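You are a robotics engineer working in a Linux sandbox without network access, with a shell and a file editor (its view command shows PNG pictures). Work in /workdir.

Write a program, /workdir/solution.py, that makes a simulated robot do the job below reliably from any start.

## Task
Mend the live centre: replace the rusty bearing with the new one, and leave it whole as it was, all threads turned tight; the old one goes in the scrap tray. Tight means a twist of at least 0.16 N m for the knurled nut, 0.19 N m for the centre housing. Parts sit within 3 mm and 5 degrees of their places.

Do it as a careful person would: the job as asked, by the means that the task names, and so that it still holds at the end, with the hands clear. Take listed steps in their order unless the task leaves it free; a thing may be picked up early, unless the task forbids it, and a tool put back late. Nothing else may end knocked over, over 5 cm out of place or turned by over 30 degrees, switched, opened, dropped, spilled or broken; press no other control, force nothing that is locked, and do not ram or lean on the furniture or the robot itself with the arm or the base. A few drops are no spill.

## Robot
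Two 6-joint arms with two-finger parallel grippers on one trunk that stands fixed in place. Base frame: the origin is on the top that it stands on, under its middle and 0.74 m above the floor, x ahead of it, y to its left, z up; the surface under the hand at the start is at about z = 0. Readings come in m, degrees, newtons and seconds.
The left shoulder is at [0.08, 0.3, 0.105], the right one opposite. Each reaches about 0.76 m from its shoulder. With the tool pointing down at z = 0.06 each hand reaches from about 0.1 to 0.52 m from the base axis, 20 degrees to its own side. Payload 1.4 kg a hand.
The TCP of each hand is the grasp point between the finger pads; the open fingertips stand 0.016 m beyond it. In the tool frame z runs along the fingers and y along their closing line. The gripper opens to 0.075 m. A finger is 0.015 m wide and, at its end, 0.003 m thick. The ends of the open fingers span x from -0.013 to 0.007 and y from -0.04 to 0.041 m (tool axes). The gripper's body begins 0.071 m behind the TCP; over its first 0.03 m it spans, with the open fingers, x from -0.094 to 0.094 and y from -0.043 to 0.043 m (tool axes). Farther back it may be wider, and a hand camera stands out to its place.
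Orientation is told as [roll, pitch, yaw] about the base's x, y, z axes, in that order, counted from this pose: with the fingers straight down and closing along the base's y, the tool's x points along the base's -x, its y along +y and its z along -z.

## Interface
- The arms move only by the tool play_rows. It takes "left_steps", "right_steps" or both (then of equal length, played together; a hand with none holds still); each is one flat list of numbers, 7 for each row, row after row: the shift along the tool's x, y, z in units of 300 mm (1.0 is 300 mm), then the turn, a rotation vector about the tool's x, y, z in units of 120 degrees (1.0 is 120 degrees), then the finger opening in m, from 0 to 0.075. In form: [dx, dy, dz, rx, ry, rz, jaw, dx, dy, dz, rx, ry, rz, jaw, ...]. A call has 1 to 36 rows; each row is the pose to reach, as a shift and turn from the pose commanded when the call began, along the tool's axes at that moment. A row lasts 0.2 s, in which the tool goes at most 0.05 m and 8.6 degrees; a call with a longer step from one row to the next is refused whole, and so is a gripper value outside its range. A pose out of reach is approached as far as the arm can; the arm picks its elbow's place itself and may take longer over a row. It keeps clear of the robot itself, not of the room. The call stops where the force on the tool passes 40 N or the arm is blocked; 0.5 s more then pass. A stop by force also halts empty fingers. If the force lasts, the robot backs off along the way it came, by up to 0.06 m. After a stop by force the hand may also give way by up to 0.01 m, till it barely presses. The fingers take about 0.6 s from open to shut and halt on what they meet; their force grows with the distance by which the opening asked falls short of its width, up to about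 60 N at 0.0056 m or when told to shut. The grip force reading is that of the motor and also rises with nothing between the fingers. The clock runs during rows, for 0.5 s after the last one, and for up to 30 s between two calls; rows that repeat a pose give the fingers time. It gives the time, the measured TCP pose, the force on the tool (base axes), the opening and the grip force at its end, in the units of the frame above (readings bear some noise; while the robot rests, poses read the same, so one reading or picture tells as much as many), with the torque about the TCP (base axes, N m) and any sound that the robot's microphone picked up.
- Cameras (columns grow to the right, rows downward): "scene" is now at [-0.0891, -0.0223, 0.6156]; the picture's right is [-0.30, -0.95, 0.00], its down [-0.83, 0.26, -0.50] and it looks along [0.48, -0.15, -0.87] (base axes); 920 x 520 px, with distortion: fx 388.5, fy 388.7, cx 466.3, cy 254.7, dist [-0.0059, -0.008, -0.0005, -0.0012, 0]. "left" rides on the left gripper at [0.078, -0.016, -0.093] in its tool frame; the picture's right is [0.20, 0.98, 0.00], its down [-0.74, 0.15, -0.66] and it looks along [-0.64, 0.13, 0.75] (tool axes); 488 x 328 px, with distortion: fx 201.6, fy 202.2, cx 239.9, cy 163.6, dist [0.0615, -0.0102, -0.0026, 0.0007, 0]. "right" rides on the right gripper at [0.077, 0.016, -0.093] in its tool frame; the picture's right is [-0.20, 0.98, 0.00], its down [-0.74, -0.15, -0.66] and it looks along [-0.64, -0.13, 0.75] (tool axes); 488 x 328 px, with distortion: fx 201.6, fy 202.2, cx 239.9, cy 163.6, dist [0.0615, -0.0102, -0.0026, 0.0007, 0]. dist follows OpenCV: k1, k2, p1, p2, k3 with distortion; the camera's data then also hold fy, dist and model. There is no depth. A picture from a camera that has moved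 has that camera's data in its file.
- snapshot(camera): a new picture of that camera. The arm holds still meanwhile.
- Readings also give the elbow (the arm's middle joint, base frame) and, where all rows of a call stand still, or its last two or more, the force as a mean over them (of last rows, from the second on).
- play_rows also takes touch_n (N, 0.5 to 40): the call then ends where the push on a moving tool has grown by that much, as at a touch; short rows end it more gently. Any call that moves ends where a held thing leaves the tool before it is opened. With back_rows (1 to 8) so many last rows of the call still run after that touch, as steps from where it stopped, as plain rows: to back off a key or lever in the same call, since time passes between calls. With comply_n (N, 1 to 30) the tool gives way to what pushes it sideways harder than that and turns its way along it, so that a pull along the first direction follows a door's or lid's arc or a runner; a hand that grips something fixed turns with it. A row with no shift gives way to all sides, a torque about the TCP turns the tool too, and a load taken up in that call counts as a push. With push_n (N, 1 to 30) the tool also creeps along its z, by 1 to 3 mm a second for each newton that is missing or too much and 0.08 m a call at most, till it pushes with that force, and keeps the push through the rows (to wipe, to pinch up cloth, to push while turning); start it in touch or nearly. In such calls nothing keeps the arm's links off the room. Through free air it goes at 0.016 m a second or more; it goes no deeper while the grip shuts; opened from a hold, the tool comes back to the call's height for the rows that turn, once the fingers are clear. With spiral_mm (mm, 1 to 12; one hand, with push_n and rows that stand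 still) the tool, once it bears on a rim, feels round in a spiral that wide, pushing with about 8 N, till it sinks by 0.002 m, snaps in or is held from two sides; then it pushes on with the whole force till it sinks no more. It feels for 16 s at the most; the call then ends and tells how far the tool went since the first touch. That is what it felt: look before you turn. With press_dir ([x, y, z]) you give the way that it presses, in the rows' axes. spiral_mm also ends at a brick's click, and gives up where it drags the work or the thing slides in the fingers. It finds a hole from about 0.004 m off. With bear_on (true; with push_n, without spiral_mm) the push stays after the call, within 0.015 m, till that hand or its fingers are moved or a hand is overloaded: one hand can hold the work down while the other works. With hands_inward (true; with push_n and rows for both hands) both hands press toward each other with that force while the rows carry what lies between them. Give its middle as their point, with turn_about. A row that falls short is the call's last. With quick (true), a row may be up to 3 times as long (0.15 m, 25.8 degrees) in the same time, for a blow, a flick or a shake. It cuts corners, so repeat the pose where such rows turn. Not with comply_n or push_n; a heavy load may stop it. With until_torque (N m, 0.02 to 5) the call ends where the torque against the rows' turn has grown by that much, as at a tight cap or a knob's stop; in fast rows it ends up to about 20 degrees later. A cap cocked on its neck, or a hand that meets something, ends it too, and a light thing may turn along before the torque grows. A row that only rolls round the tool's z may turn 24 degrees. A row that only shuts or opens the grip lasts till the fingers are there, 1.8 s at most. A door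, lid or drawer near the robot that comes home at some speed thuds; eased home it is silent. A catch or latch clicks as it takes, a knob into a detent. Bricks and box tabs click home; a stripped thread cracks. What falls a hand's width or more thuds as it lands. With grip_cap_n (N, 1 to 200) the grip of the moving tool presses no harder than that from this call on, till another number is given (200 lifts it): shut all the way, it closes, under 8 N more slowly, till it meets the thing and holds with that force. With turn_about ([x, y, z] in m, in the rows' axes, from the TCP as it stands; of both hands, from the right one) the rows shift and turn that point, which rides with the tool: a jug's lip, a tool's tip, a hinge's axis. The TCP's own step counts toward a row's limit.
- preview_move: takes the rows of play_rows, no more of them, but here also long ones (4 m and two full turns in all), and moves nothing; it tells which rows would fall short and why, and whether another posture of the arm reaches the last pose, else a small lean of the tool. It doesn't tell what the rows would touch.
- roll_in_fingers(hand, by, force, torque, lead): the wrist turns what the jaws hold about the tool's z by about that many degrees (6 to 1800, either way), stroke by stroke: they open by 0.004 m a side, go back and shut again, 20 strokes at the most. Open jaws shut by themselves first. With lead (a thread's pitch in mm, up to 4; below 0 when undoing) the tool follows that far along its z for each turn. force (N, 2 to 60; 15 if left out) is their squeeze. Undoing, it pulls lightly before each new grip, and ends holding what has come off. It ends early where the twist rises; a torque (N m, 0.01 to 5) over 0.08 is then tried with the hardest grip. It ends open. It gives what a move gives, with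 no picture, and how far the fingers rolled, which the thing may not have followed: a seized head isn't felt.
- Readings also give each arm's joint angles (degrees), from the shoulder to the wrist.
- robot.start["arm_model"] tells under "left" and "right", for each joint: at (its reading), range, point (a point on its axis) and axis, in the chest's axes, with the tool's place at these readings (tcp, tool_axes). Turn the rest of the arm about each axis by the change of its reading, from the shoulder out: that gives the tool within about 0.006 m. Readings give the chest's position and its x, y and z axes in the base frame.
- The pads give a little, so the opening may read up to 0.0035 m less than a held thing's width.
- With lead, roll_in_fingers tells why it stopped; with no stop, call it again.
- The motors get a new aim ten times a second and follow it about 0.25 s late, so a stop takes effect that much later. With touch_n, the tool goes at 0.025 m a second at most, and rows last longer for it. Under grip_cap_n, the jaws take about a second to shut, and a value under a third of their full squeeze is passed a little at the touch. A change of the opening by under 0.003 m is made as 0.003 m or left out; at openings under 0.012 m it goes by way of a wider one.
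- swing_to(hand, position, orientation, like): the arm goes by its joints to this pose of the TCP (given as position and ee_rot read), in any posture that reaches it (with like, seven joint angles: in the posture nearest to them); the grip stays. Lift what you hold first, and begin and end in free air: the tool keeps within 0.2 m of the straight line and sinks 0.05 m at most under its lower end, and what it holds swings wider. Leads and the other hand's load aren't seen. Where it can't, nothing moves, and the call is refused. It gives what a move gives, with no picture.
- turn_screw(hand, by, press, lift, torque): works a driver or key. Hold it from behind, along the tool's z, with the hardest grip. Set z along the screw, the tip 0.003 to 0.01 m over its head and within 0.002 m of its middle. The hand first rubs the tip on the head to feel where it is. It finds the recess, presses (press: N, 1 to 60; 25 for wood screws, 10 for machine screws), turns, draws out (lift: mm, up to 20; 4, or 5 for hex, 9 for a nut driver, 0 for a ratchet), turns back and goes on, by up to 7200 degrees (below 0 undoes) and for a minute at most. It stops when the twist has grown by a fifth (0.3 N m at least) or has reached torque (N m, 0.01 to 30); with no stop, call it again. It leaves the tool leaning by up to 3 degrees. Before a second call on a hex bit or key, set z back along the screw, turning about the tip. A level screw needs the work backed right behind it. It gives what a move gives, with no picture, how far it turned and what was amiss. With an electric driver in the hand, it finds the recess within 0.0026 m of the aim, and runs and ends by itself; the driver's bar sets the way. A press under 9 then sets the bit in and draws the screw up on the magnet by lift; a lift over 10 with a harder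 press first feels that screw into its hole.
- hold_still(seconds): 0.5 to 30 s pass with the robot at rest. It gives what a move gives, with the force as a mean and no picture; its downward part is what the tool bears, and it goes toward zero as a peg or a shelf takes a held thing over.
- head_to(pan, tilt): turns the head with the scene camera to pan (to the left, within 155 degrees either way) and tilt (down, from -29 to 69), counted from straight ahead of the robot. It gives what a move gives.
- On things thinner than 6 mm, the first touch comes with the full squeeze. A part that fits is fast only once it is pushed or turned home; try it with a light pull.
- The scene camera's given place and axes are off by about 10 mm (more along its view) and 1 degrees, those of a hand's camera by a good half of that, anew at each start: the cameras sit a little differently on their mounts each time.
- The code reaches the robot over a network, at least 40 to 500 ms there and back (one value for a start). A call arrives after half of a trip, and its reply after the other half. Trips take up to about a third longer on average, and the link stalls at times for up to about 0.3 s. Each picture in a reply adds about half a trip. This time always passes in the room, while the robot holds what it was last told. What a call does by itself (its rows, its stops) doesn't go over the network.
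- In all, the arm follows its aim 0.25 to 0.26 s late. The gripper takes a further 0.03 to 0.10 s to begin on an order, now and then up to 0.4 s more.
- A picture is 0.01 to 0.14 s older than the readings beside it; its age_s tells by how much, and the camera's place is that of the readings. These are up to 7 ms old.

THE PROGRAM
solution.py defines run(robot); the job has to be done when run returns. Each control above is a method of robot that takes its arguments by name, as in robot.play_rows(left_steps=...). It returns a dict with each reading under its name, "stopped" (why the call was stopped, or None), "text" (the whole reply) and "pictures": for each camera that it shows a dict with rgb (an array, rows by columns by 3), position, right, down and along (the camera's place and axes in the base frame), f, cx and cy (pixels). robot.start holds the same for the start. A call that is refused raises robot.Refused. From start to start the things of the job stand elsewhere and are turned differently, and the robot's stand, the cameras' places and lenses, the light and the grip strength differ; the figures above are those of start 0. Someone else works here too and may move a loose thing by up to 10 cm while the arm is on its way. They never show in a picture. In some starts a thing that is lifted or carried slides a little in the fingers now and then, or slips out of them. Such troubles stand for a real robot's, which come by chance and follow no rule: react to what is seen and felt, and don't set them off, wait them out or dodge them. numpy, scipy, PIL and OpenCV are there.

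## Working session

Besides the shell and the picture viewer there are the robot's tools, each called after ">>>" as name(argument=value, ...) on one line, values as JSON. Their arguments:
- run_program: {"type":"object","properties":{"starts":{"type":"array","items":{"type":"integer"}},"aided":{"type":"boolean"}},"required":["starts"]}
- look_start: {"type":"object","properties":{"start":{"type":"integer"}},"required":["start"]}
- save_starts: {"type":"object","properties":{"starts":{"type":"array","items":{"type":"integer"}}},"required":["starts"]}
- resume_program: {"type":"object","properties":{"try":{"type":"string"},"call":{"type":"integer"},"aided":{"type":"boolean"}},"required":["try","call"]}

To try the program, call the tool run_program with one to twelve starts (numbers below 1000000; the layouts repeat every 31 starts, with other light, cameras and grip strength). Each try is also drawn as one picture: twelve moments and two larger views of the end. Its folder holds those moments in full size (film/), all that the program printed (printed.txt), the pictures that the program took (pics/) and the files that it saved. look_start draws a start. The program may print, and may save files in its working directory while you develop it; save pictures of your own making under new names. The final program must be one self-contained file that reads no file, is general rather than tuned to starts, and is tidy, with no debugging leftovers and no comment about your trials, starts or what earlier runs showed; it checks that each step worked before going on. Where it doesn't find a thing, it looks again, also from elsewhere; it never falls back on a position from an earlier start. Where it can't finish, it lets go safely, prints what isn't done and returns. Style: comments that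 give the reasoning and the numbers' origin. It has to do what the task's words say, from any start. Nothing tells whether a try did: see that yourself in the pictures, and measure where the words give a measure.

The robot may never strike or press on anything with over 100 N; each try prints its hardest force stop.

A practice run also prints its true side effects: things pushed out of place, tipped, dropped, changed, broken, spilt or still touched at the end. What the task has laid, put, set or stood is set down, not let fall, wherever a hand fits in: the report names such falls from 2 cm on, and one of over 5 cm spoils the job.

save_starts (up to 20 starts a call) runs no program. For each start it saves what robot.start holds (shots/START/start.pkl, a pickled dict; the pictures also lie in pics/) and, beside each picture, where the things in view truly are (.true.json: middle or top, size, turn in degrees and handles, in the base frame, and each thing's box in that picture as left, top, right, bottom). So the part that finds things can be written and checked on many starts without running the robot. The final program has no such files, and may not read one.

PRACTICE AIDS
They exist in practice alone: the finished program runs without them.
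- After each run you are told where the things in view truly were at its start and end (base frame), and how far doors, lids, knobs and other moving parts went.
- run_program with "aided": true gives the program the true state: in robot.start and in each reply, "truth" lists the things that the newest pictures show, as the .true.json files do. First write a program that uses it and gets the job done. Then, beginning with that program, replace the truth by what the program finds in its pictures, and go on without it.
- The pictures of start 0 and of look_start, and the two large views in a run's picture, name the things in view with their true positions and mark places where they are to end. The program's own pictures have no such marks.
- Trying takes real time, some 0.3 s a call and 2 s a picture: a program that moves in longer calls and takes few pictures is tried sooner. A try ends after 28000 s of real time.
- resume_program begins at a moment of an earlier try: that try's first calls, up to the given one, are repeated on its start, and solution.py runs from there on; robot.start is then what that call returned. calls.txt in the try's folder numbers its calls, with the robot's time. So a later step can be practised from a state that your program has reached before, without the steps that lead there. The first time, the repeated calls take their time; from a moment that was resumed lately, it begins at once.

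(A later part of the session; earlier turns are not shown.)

```bash
cd /workdir; cat dev/vis1.py; cat dev/e6.py
```

```text
import numpy as np, cv2, pickle, json, glob
from scipy.spatial.transform import Rotation as Rot
UP=np.array([0,0,1.]); R0=np.diag([-1.,1,-1])
def rotv(v): return cv2.Rodrigues(np.asarray(v,float))[0]
def vecof(R): return Rot.from_matrix(R).as_rotvec()
def rot_of(e): return Rot.from_euler('xyz',e,degrees=True).as_matrix()@R0
def rz(d): return rotv([0,0,np.radians(d)])
def T(R,p):
    M=np.eye(4); M[:3,:3]=R; M[:3,3]=p; return M
def inv(M): return T(M[:3,:3].T,-M[:3,:3].T@M[:3,3])
def app(M,P): return np.asarray(P)@M[:3,:3].T+M[:3,3]
def nudge(x): return T(rotv(x[3:6]),x[:3])
class View:
    def __init__(s,c):
        u,_,v=np.linalg.svd(np.array([c['right'],c['down'],c['along']],float).T); s.pose=T(u@v,c['position'])
        s.f=np.array([c['f'],c.get('fy',c['f'])]); s.c=np.array([c['cx'],c['cy']]); s.d=np.array(c['dist'],float); s.rgb=c['rgb']; s.img=cv2.GaussianBlur(s.rgb.astype(np.float32),(0,0),0.6)
    def px(s,X):
        xy=X[...,:2]/np.maximum(X[...,2:],1e-3); x,y=xy[...,0],xy[...,1]; r=np.minimum(x*x+y*y,3); k1,k2,p1,p2,k3=s.d; g=1+r*(k1+r*(k2+r*k3))
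        return np.stack([x*g+2*p1*x*y+p2*(r+2*x*x),y*g+p1*(r+2*y*y)+2*p2*x*y],-1)*s.f+s.c
    def rays(s,uv):
        K=np.array([[s.f[0],0,s.c[0]],[0,s.f[1],s.c[1]],[0,0,1]])
        n=cv2.undistortPointsIter(np.asarray(uv,float).reshape(-1,1,2),K,s.d,None,None,(3,30,1e-10)).reshape(-1,2); return np.c_[n,np.ones(len(n))]
    def at(s,uv,img=None):
        uv=uv.astype(np.float32); sh=uv.shape[:-1]; uv=uv.reshape(sh[0],-1,2); img=s.img if img is None else img
        return cv2.remap(img,uv[...,0],uv[...,1],cv2.INTER_LINEAR,borderMode=cv2.BORDER_REPLICATE).reshape(sh+img.shape[2:])
    def inside(s,uv,m=2): return (uv[:,0]>m)&(uv[:,1]>m)&(uv[:,0]<s.rgb.shape[1]-1-m)&(uv[:,1]<s.rgb.shape[0]-1-m)
    def edges(s,uv,n,pol,reach):
        t=np.arange(-reach-1,reach+1.01,0.5); tan=n[:,::-1]*[1,-1]
        prof=sum(s.at(uv[:,None]+n[:,None]*t[None,:,None]+k*tan[:,None]) for k in(-1,0,1))/3
        g=prof[:,2:]-prof[:,:-2]; t=t[1:-1]
        sc=np.where(pol[:,None]==0,np.sqrt((g*g).mean(2)),pol[:,None]*g.mean(2))
        pk=(sc[:,1:-1]>=sc[:,:-2])&(sc[:,1:-1]>sc[:,2:])
        k=np.argmax(np.where(pk,np.sqrt(np.maximum(sc[:,1:-1],0))*np.exp(-(t[1:-1]/reach)**2),-1),1)+1; i=np.arange(len(uv))
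        a,b,c=sc[i,k-1],sc[i,k],sc[i,k+1]
        off=t[k]+0.25*(a-c)/np.minimum(a-2*b+c,-1e-6)
        ok=pk[i,k-1]&(b>2.5)
        return np.where(ok,off,0),np.where(ok,b,0)
def normals(v,X,Tn,Out):
    uv=v.px(X); t=v.px(X+1e-4*Tn)-uv; n=t[:,::-1]*[1,-1]; n/=np.linalg.norm(n,axis=1)[:,None]+1e-12
    return uv,n*np.where(((v.px(X+1e-4*Out)-uv)*n).sum(1)<0,-1,1)[:,None]
def seg(a,b,out,n,pol=1,m=0.1):
    a=np.array(a,float); b=np.array(b,float); t=np.linspace(m,1-m,n)[:,None]
    return np.c_[a+(b-a)*t,np.tile((b-a)/np.linalg.norm(b-a),(n,1)),np.tile(out,(n,1)),np.full(n,pol)]
def big(rgb,k): return cv2.resize(rgb,None,fx=k,fy=k,interpolation=cv2.INTER_CUBIC)
def dots(im,uv,k,col=(255,0,255),r=1):
    for a in np.round(((np.asarray(uv)+0.5)*k-0.5)*16).astype(np.int32).reshape(-1,2): cv2.circle(im,(int(a[0]),int(a[1])),int(16*r),col,-1,cv2.LINE_AA,4)
def save(im,p='/tmp/a.png'): cv2.imwrite(p,im[:,:,::-1])
def grid(ims,cols):
    h=max(i.shape[0] for i in ims); w=max(i.shape[1] for i in ims); W=np.zeros((h*((len(ims)+cols-1)//cols),w*cols,3),np.uint8)
    for k,i in enumerate(ims): W[(k//cols)*h:(k//cols)*h+i.shape[0],(k%cols)*w:(k%cols)*w+i.shape[1]]=i
    return W
def bundle(items,model,g,gsig,reaches,free=True,verbose=False,xsig=None):
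    """items: dict(v, M0 (camera pose in model frame), x); model(g,item,M)->samples(N,10), visible"""
    g=np.array(g,float); g0=g.copy(); ng=len(g)
    for reach in reaches:
        Hg=np.diag(1/np.array(gsig)**2); bg=-(g-g0)/np.array(gsig)**2; keep=[]
        for it in items:
            v=it['v']; M=it['M0']@nudge(it['x']); S,vis=model(g,it,M); W=inv(M)
            uv,n=normals(v,app(W,S[:,:3]),S[:,3:6]@W[:3,:3].T,S[:,6:9]@W[:3,:3].T); vis=vis&v.inside(uv)
            off,st=v.edges(uv,n,S[:,9],reach); w=vis*np.minimum(st/10,1)/(1+(off/(0.25*reach+0.1))**2)/0.5**2
            f=lambda x,P: (v.px(app(inv(it['M0']@nudge(x)),P))*n).sum(1)
            f0=f(it['x'],S[:,:3]); Jx=np.array([(f(it['x']+1e-6*e,S[:,:3])-f0)/1e-6 for e in np.eye(6)]).T
            Jg=np.array([(f(it['x'],model(g+1e-6*e,it,M)[0][:,:3])-f0)/1e-6 for e in np.eye(ng)]).T if free else np.zeros((len(w),ng))
            P=np.diag(1/np.array(xsig)**2); A=Jx.T*w@Jx+P; B=Jx.T*w@Jg; bx=Jx.T*w@off-P@it['x']; Ai=np.linalg.inv(A)
            Hg+=Jg.T*w@Jg-B.T@Ai@B; bg+=Jg.T*w@off-B.T@Ai@bx; keep.append((Ai,B,bx))
            it.update(uv=uv,n=n,off=off,vis=vis,st=st,cov=Ai,good=np.mean(((np.abs(off)<0.6)&(st>0))[vis]) if vis.any() else 0)
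        dg=np.linalg.solve(Hg,bg) if free else np.zeros(ng); g+=dg
        for it,(Ai,B,bx) in zip(items,keep): it['x']=it['x']+Ai@(bx-B@dg)
        if verbose: print(reach,np.mean([i['good'] for i in items]).round(3))
    return g,np.sqrt(np.diag(np.linalg.inv(Hg)))
def show(it,k=3,crop=None):
    im=big(it['v'].rgb,k); m=it['vis']; dots(im,it['uv'][m],k); dots(im,(it['uv']+it['n']*it['off'][:,None])[m&(it['st']>0)],k,(0,255,0))
    return im if crop is None else im[crop[1]*k:crop[3]*k,crop[0]*k:crop[2]*k]
def search(v,S,M,cands,gap=2.0,cap=0.5,prior=None):
    W=inv(M); X=app(W,S[:,:3]); uv,n=normals(v,X,S[:,3:6]@W[:3,:3].T,S[:,6:9]@W[:3,:3].T)
    L=np.log(cv2.GaussianBlur(v.img.mean(2),(0,0),0.4*gap)+12); out=[]
    for c in np.array_split(cands,len(cands)//2000+1):
        q=v.px((X[None]-c[:,None,:3])@Rot.from_rotvec(c[:,3:]).as_matrix())
        d=v.at(q+gap*n,L)-v.at(q-gap*n,L); d=np.where(S[:,9]==0,np.abs(d),d*S[:,9])
        out.append(np.clip(d,-cap,cap).mean(1)/cap)
    out=np.concatenate(out); k=np.argmax(out-(0 if prior is None else prior)); return cands[k].copy(),out[k]
def lattice(*ax): return np.stack(np.meshgrid(*[np.atleast_1d(a) for a in ax],indexing='ij'),-1).reshape(-1,len(ax)).astype(float)
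FG=np.array([5.12,2.83,7.6,-10.86,21.89,-45,-7.72,-42.84,1.54,16,0.02])/1000
def finger_edges(opening):
    h=opening/2; S=[]; xs,yo,ye,ze,yf,zf,xc,xd,yd,zt,yi=FG
    for sg in(1,-1):
        m=np.array([1,sg,1]); P=lambda x,y,z:np.array([x,sg*(h+y),z])
        A=P(xs,yo,zt); B=P(xs,yi,zt); C=P(xc,yi,zt); D=P(xd,yd,-0.025); E=P(xs,ye,ze); F=P(xs,yf,zf)
        S+=[seg(A,E,m*[0,1,0],10),seg(E,F,m*[0,1,0],14),seg(A,B,[0,0,1],3,m=0.35),seg(B,C,m*[0,-1,0],4,m=0.25),seg(C,D,m*[0,-1,0],14)]
    return np.vstack(S)
def mount(d,side):
    v=View(d['pictures'][side]); it=dict(v=v,M0=inv(T(rot_of(d[side+'_ee_rot']),d[side+'_position']))@v.pose)
    S=finger_edges(d[side+'_opening']); it['x'],_=search(v,S,it['M0'],lattice(np.arange(-.014,.0141,.0015),np.arange(-.014,.0141,.0015),np.arange(-.024,.0241,.003),0,0,0))
    bundle([it],lambda g,i,M:(S,np.ones(len(S),bool)),[0],[1],[5,4,3,2,2],free=False,xsig=[.004,.004,.008]+[.006]*3)
    return it['M0']@nudge(it['x'])
def finger_mask(v,Mt,opening,grow=3):
    m=np.zeros(v.rgb.shape[:2],np.uint8); h=opening/2
    for sg in(1,-1):
        for P in([(5,3,16),(5,0,16),(-8,0,16),(5,7.6,-11),(-43,1.5,-25),(5,0,-25)],[(5,7.6,-11),(5,0,-11),(-43,1.5,-25),(6,30,-60),(6,0,-60),(-60,3,-60)]):
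            P=np.array(P)/1000; P[:,1]=sg*(h+P[:,1]); cv2.fillConvexPoly(m,cv2.convexHull(v.px(app(inv(Mt),P)).round().astype(np.int32)),1)
    return cv2.dilate(m,np.ones((2*grow+1,)*2,np.uint8)).astype(np.float32)
def behind_cyl(P,C,r,z0,z1,c=(0,0)):
    d=C-P; o=P[:,:2]-c; a=(d[:,:2]**2).sum(1); b=(o*d[:,:2]).sum(1); q=b*b-a*((o*o).sum(1)-r*r); s=np.sqrt(np.maximum(q,0))
    dz=np.where(np.abs(d[:,2])<1e-9,1e-9,d[:,2]); ta,tb=(z0-P[:,2])/dz,(z1-P[:,2])/dz
    lo=np.maximum.reduce([(-b-s)/a,np.minimum(ta,tb),np.zeros(len(P))]); hi=np.minimum.reduce([(-b+s)/a,np.maximum(ta,tb),np.ones(len(P))])
    return (q>0)&(hi-lo>0.004)
def behind_box(P,C,lo,hi):
    d=C-P+1e-12; a,b=(np.array(lo)-P)/d,(np.array(hi)-P)/d
    return np.minimum(np.maximum(a,b).min(1),1)-np.maximum(np.minimum(a,b).max(1),0)>0.004
def arc(C,r,z,a0,a1,n,out,pol,c=(0,0)):
    """a from the side that faces the camera; out=(radial,vertical)"""
    a=np.arctan2(C[1]-c[1],C[0]-c[0])+np.radians(np.linspace(a0,a1,n)); e=np.c_[np.cos(a),np.sin(a),0*a]
    return np.c_[e*r+[c[0],c[1],z],np.cross(UP,e),e*out[0]+UP*out[1],np.full(n,pol)]
def flanks(C,r,z0,z1,n,pol,c=(0,0)):
    d=C[:2]-c; a=np.arctan2(d[1],d[0]); b=np.arccos(min(r/np.linalg.norm(d),1)); S=[]
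    for t in(a+b,a-b):
        e=np.array([np.cos(t),np.sin(t),0]); S.append(seg(e*r+[c[0],c[1],z0],e*r+[c[0],c[1],z1],e,n,pol))
    return np.vstack(S)
def box_edges(C,a,b,zt,zb,n,pol):
    S=[]
    for k,e in enumerate(([1,0,0],[0,1,0],[-1,0,0],[0,-1,0])):
        e=np.array(e,float); t=np.cross(UP,e); h,l=(a,b) if k%2==0 else (b,a); z=zb if C@e>h else zt
        S.append(seg(e*h-t*l+UP*z,e*h+t*l+UP*z,e,n,pol,0.06))
    return np.vstack(S)
import sys; sys.path.insert(0,'/workdir/dev')
import vis1 as V
KP=np.array([80,80,80,12,12,12.])
def tz(a,names):
    T=a.r.get('truth') or []
    say('   T:','; '.join(f"{t['name']} {t['centre']} sz{t['size'][0]} yaw{t['yaw']} tilt{t['tilt']} z{t['foot_top_z']}" for t in T if any(n in t['name'] for n in names)))
def pmodel(g,it,M):
    C=M[:3,3]; S=np.vstack([V.box_edges(C,.045,.062,.01,0,16,1),V.box_edges(C,.026,.032,.034,.034,10,-1)])
    vis=~V.behind_cyl(S[:,:3],C,0.025,0.03,0.055)&~V.behind_cyl(S[:,:3],C,0.019,0.05,0.13)
    vis[:64]&=~V.behind_box(S[:64,:3],C,(-.028,-.034,0),(.028,.034,.036))
    return S,vis&(it['v'].at(it['v'].px(V.app(V.inv(M),S[:,:3])),it['mask'])<0.5)
def run(robot):
    try: main(robot)
    finally: dump(robot)
def main(robot):
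    D=pickle.load(open('/workdir/runs/007_start2/log.pkl','rb'))
    a=Arm(robot,'right',robot.hold_still(seconds=.5),D['start']); a.qc=D['log'][-1]['qc']; a.jaw=0.0
    Mt=V.mount(D['start'],'right'); H=np.array([0.19,-0.11,0]); F=V.T(np.eye(3),H); az=55.6; u=rz(az)[:,0]
    C=[np.eye(4)]
    def look():
        v=V.View(a.snap()['pictures']['right']); Tt=V.T(a.R,a.p)
        it=dict(v=v,M0=V.inv(F)@C[0]@Tt@Mt,mask=V.finger_mask(v,Mt,a.get('opening')))
        S,vis=pmodel(0,it,it['M0']); an=np.radians(np.arange(-6,6.1,.6))
        it['x'],sc=V.search(v,S[vis],it['M0'],V.lattice(0,0,[-.008,0,.008],an,an,np.radians([-6,-3,0,3,6])),gap=2.5)
        V.bundle([it],pmodel,[0],[1],[6,5,4,3,2,2],free=False,xsig=[.01]*3+[.06]*3)
        Tr=F@it['M0']@V.nudge(it['x'])@V.inv(Mt); say('  look',round(sc,2),round(it['good'],2),((Tr[:3,3]-H)*1000).round(1),eul_of(Tr[:3,:3]).round(1))
        if it['good']>0.6: C[0]=Tr@V.inv(Tt)
    def rd(p,R):
        M=V.inv(C[0])@V.T(R,p); return M[:3,3],M[:3,:3]
    def go(p,R,fine=False,**kw):
        a.line(*rd(p,R),**kw)
        if fine: a.settle(*rd(p,R),tol=0.001,tries=2)
    P=np.array([0.12,0.04,0]); R=tool(80,33)
    a.line(a.p*[1,1,0]+UP*0.27,tool(az,35)); a.line(P+UP*0.27,R); a.line(P+UP*0.14,R,step=0.02)
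    for z in(0.128,0.12,0.112,0.104):
        a.line(P+UP*z,R,hold=1,learn=False); tz(a,['housing'])
        if a.F[2]>-2: break
    a.grip(0.06); a.snap(); a.line(P+UP*0.2,R)
    a.lag=np.array([[.5,1,1.1,1.1,.9,1],[-.5,-1,-1.1,-1.1,-.9,-1]])
    a.line(H-u*0.06+UP*0.17,tool(az,25)); look()
    go(H-u*0.05+UP*0.10,tool(az,25)); look()
    go(H-u*0.05+UP*0.15,tool(az,0)); go(H+UP*0.15,tool(az,0)); look()
    z=0.1335; go(H+UP*z,tool(az,0),True); look(); go(H+UP*z,tool(az,0),True)
    A=85
    def arc(y0,y1,z0,z1,n,**kw):
        return a.follow([rd(H+UP*(z0+(z1-z0)*t),tool(az+y0+(y1-y0)*t,0)) for t in np.r_[np.arange(1,n)/n,1-.3/n,1]],learn=False,**kw)
    arc(0,-A,z,z,4,jaw=0.05)
    last=None
    for i in range(20):
        a.grip(0.0)
        if i==0:
            for k in range(3): arc(-A+3*k,-A+3*k+3,z,z,1,hold=1,tag='break')
            arc(-A+9,A,z,z+0.0006,8,tag='turn')
        else: arc(-A,A,z,z+0.0006,8,tag='turn')
        a.grip(0.05); tz(a,['nut'])
        n=[t for t in a.r['truth'] if 'nut' in t['name']]
        if n:
            zz=n[0]['foot_top_z'][0]; z=zz+0.0185; last=(last or [])+[zz]
        if len(last or [])>4 and last[-1]<=last[-4]: arc(A,0,z,z,4); break
        arc(A,-A,z,z,8,tag='back')
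    R=tool(az,0)
    spots=[(0.06+r*np.cos(np.radians(t)),-0.3+r*np.sin(np.radians(t)),t) for r,t in((.2,25),(.2,10),(.2,-5),(.2,85),(.25,85),(.2,100),(.24,-15))]
    for k,(name,zb) in enumerate((('nut',z-0.0185),('green',.106),('red',.097),('spacer',.089),('thrust',.077),('brass',.063),('rusty',.052))):
        z=zb+0.0175
        go(H+UP*0.15,R,jaw=0.05); go(H+UP*z,R,step=0.02); look(); go(H+UP*z,R,True)
        a.grip(0.0,grip_cap_n=20); tz(a,['nut','seal','red','spacer','thrust','brass','rusty'])
        go(H+UP*0.155,R,step=0.01); look(); tz(a,[name])
        x,y,t=spots[k]; P=np.array([x,y,0]); go(P+UP*0.155,tool(t,0)); go(P+UP*0.03,tool(t,0)); go(P+UP*0.012,tool(t,0),step=0.004,learn=False)
        a.grip(0.05,grip_cap_n=200); go(P+UP*0.04,tool(t,0)); a.snap(); go(P+UP*0.15,tool(t,0))
    go(H+UP*0.15,R); look(); go(H-u*0.05+UP*0.15,tool(az,20)); look(); go(H-u*0.04+UP*0.11,tool(az,25)); look()
    a.swing(np.array([0.2,-0.45,0.25]),tool(-45,35)); a.snap('scene')
```

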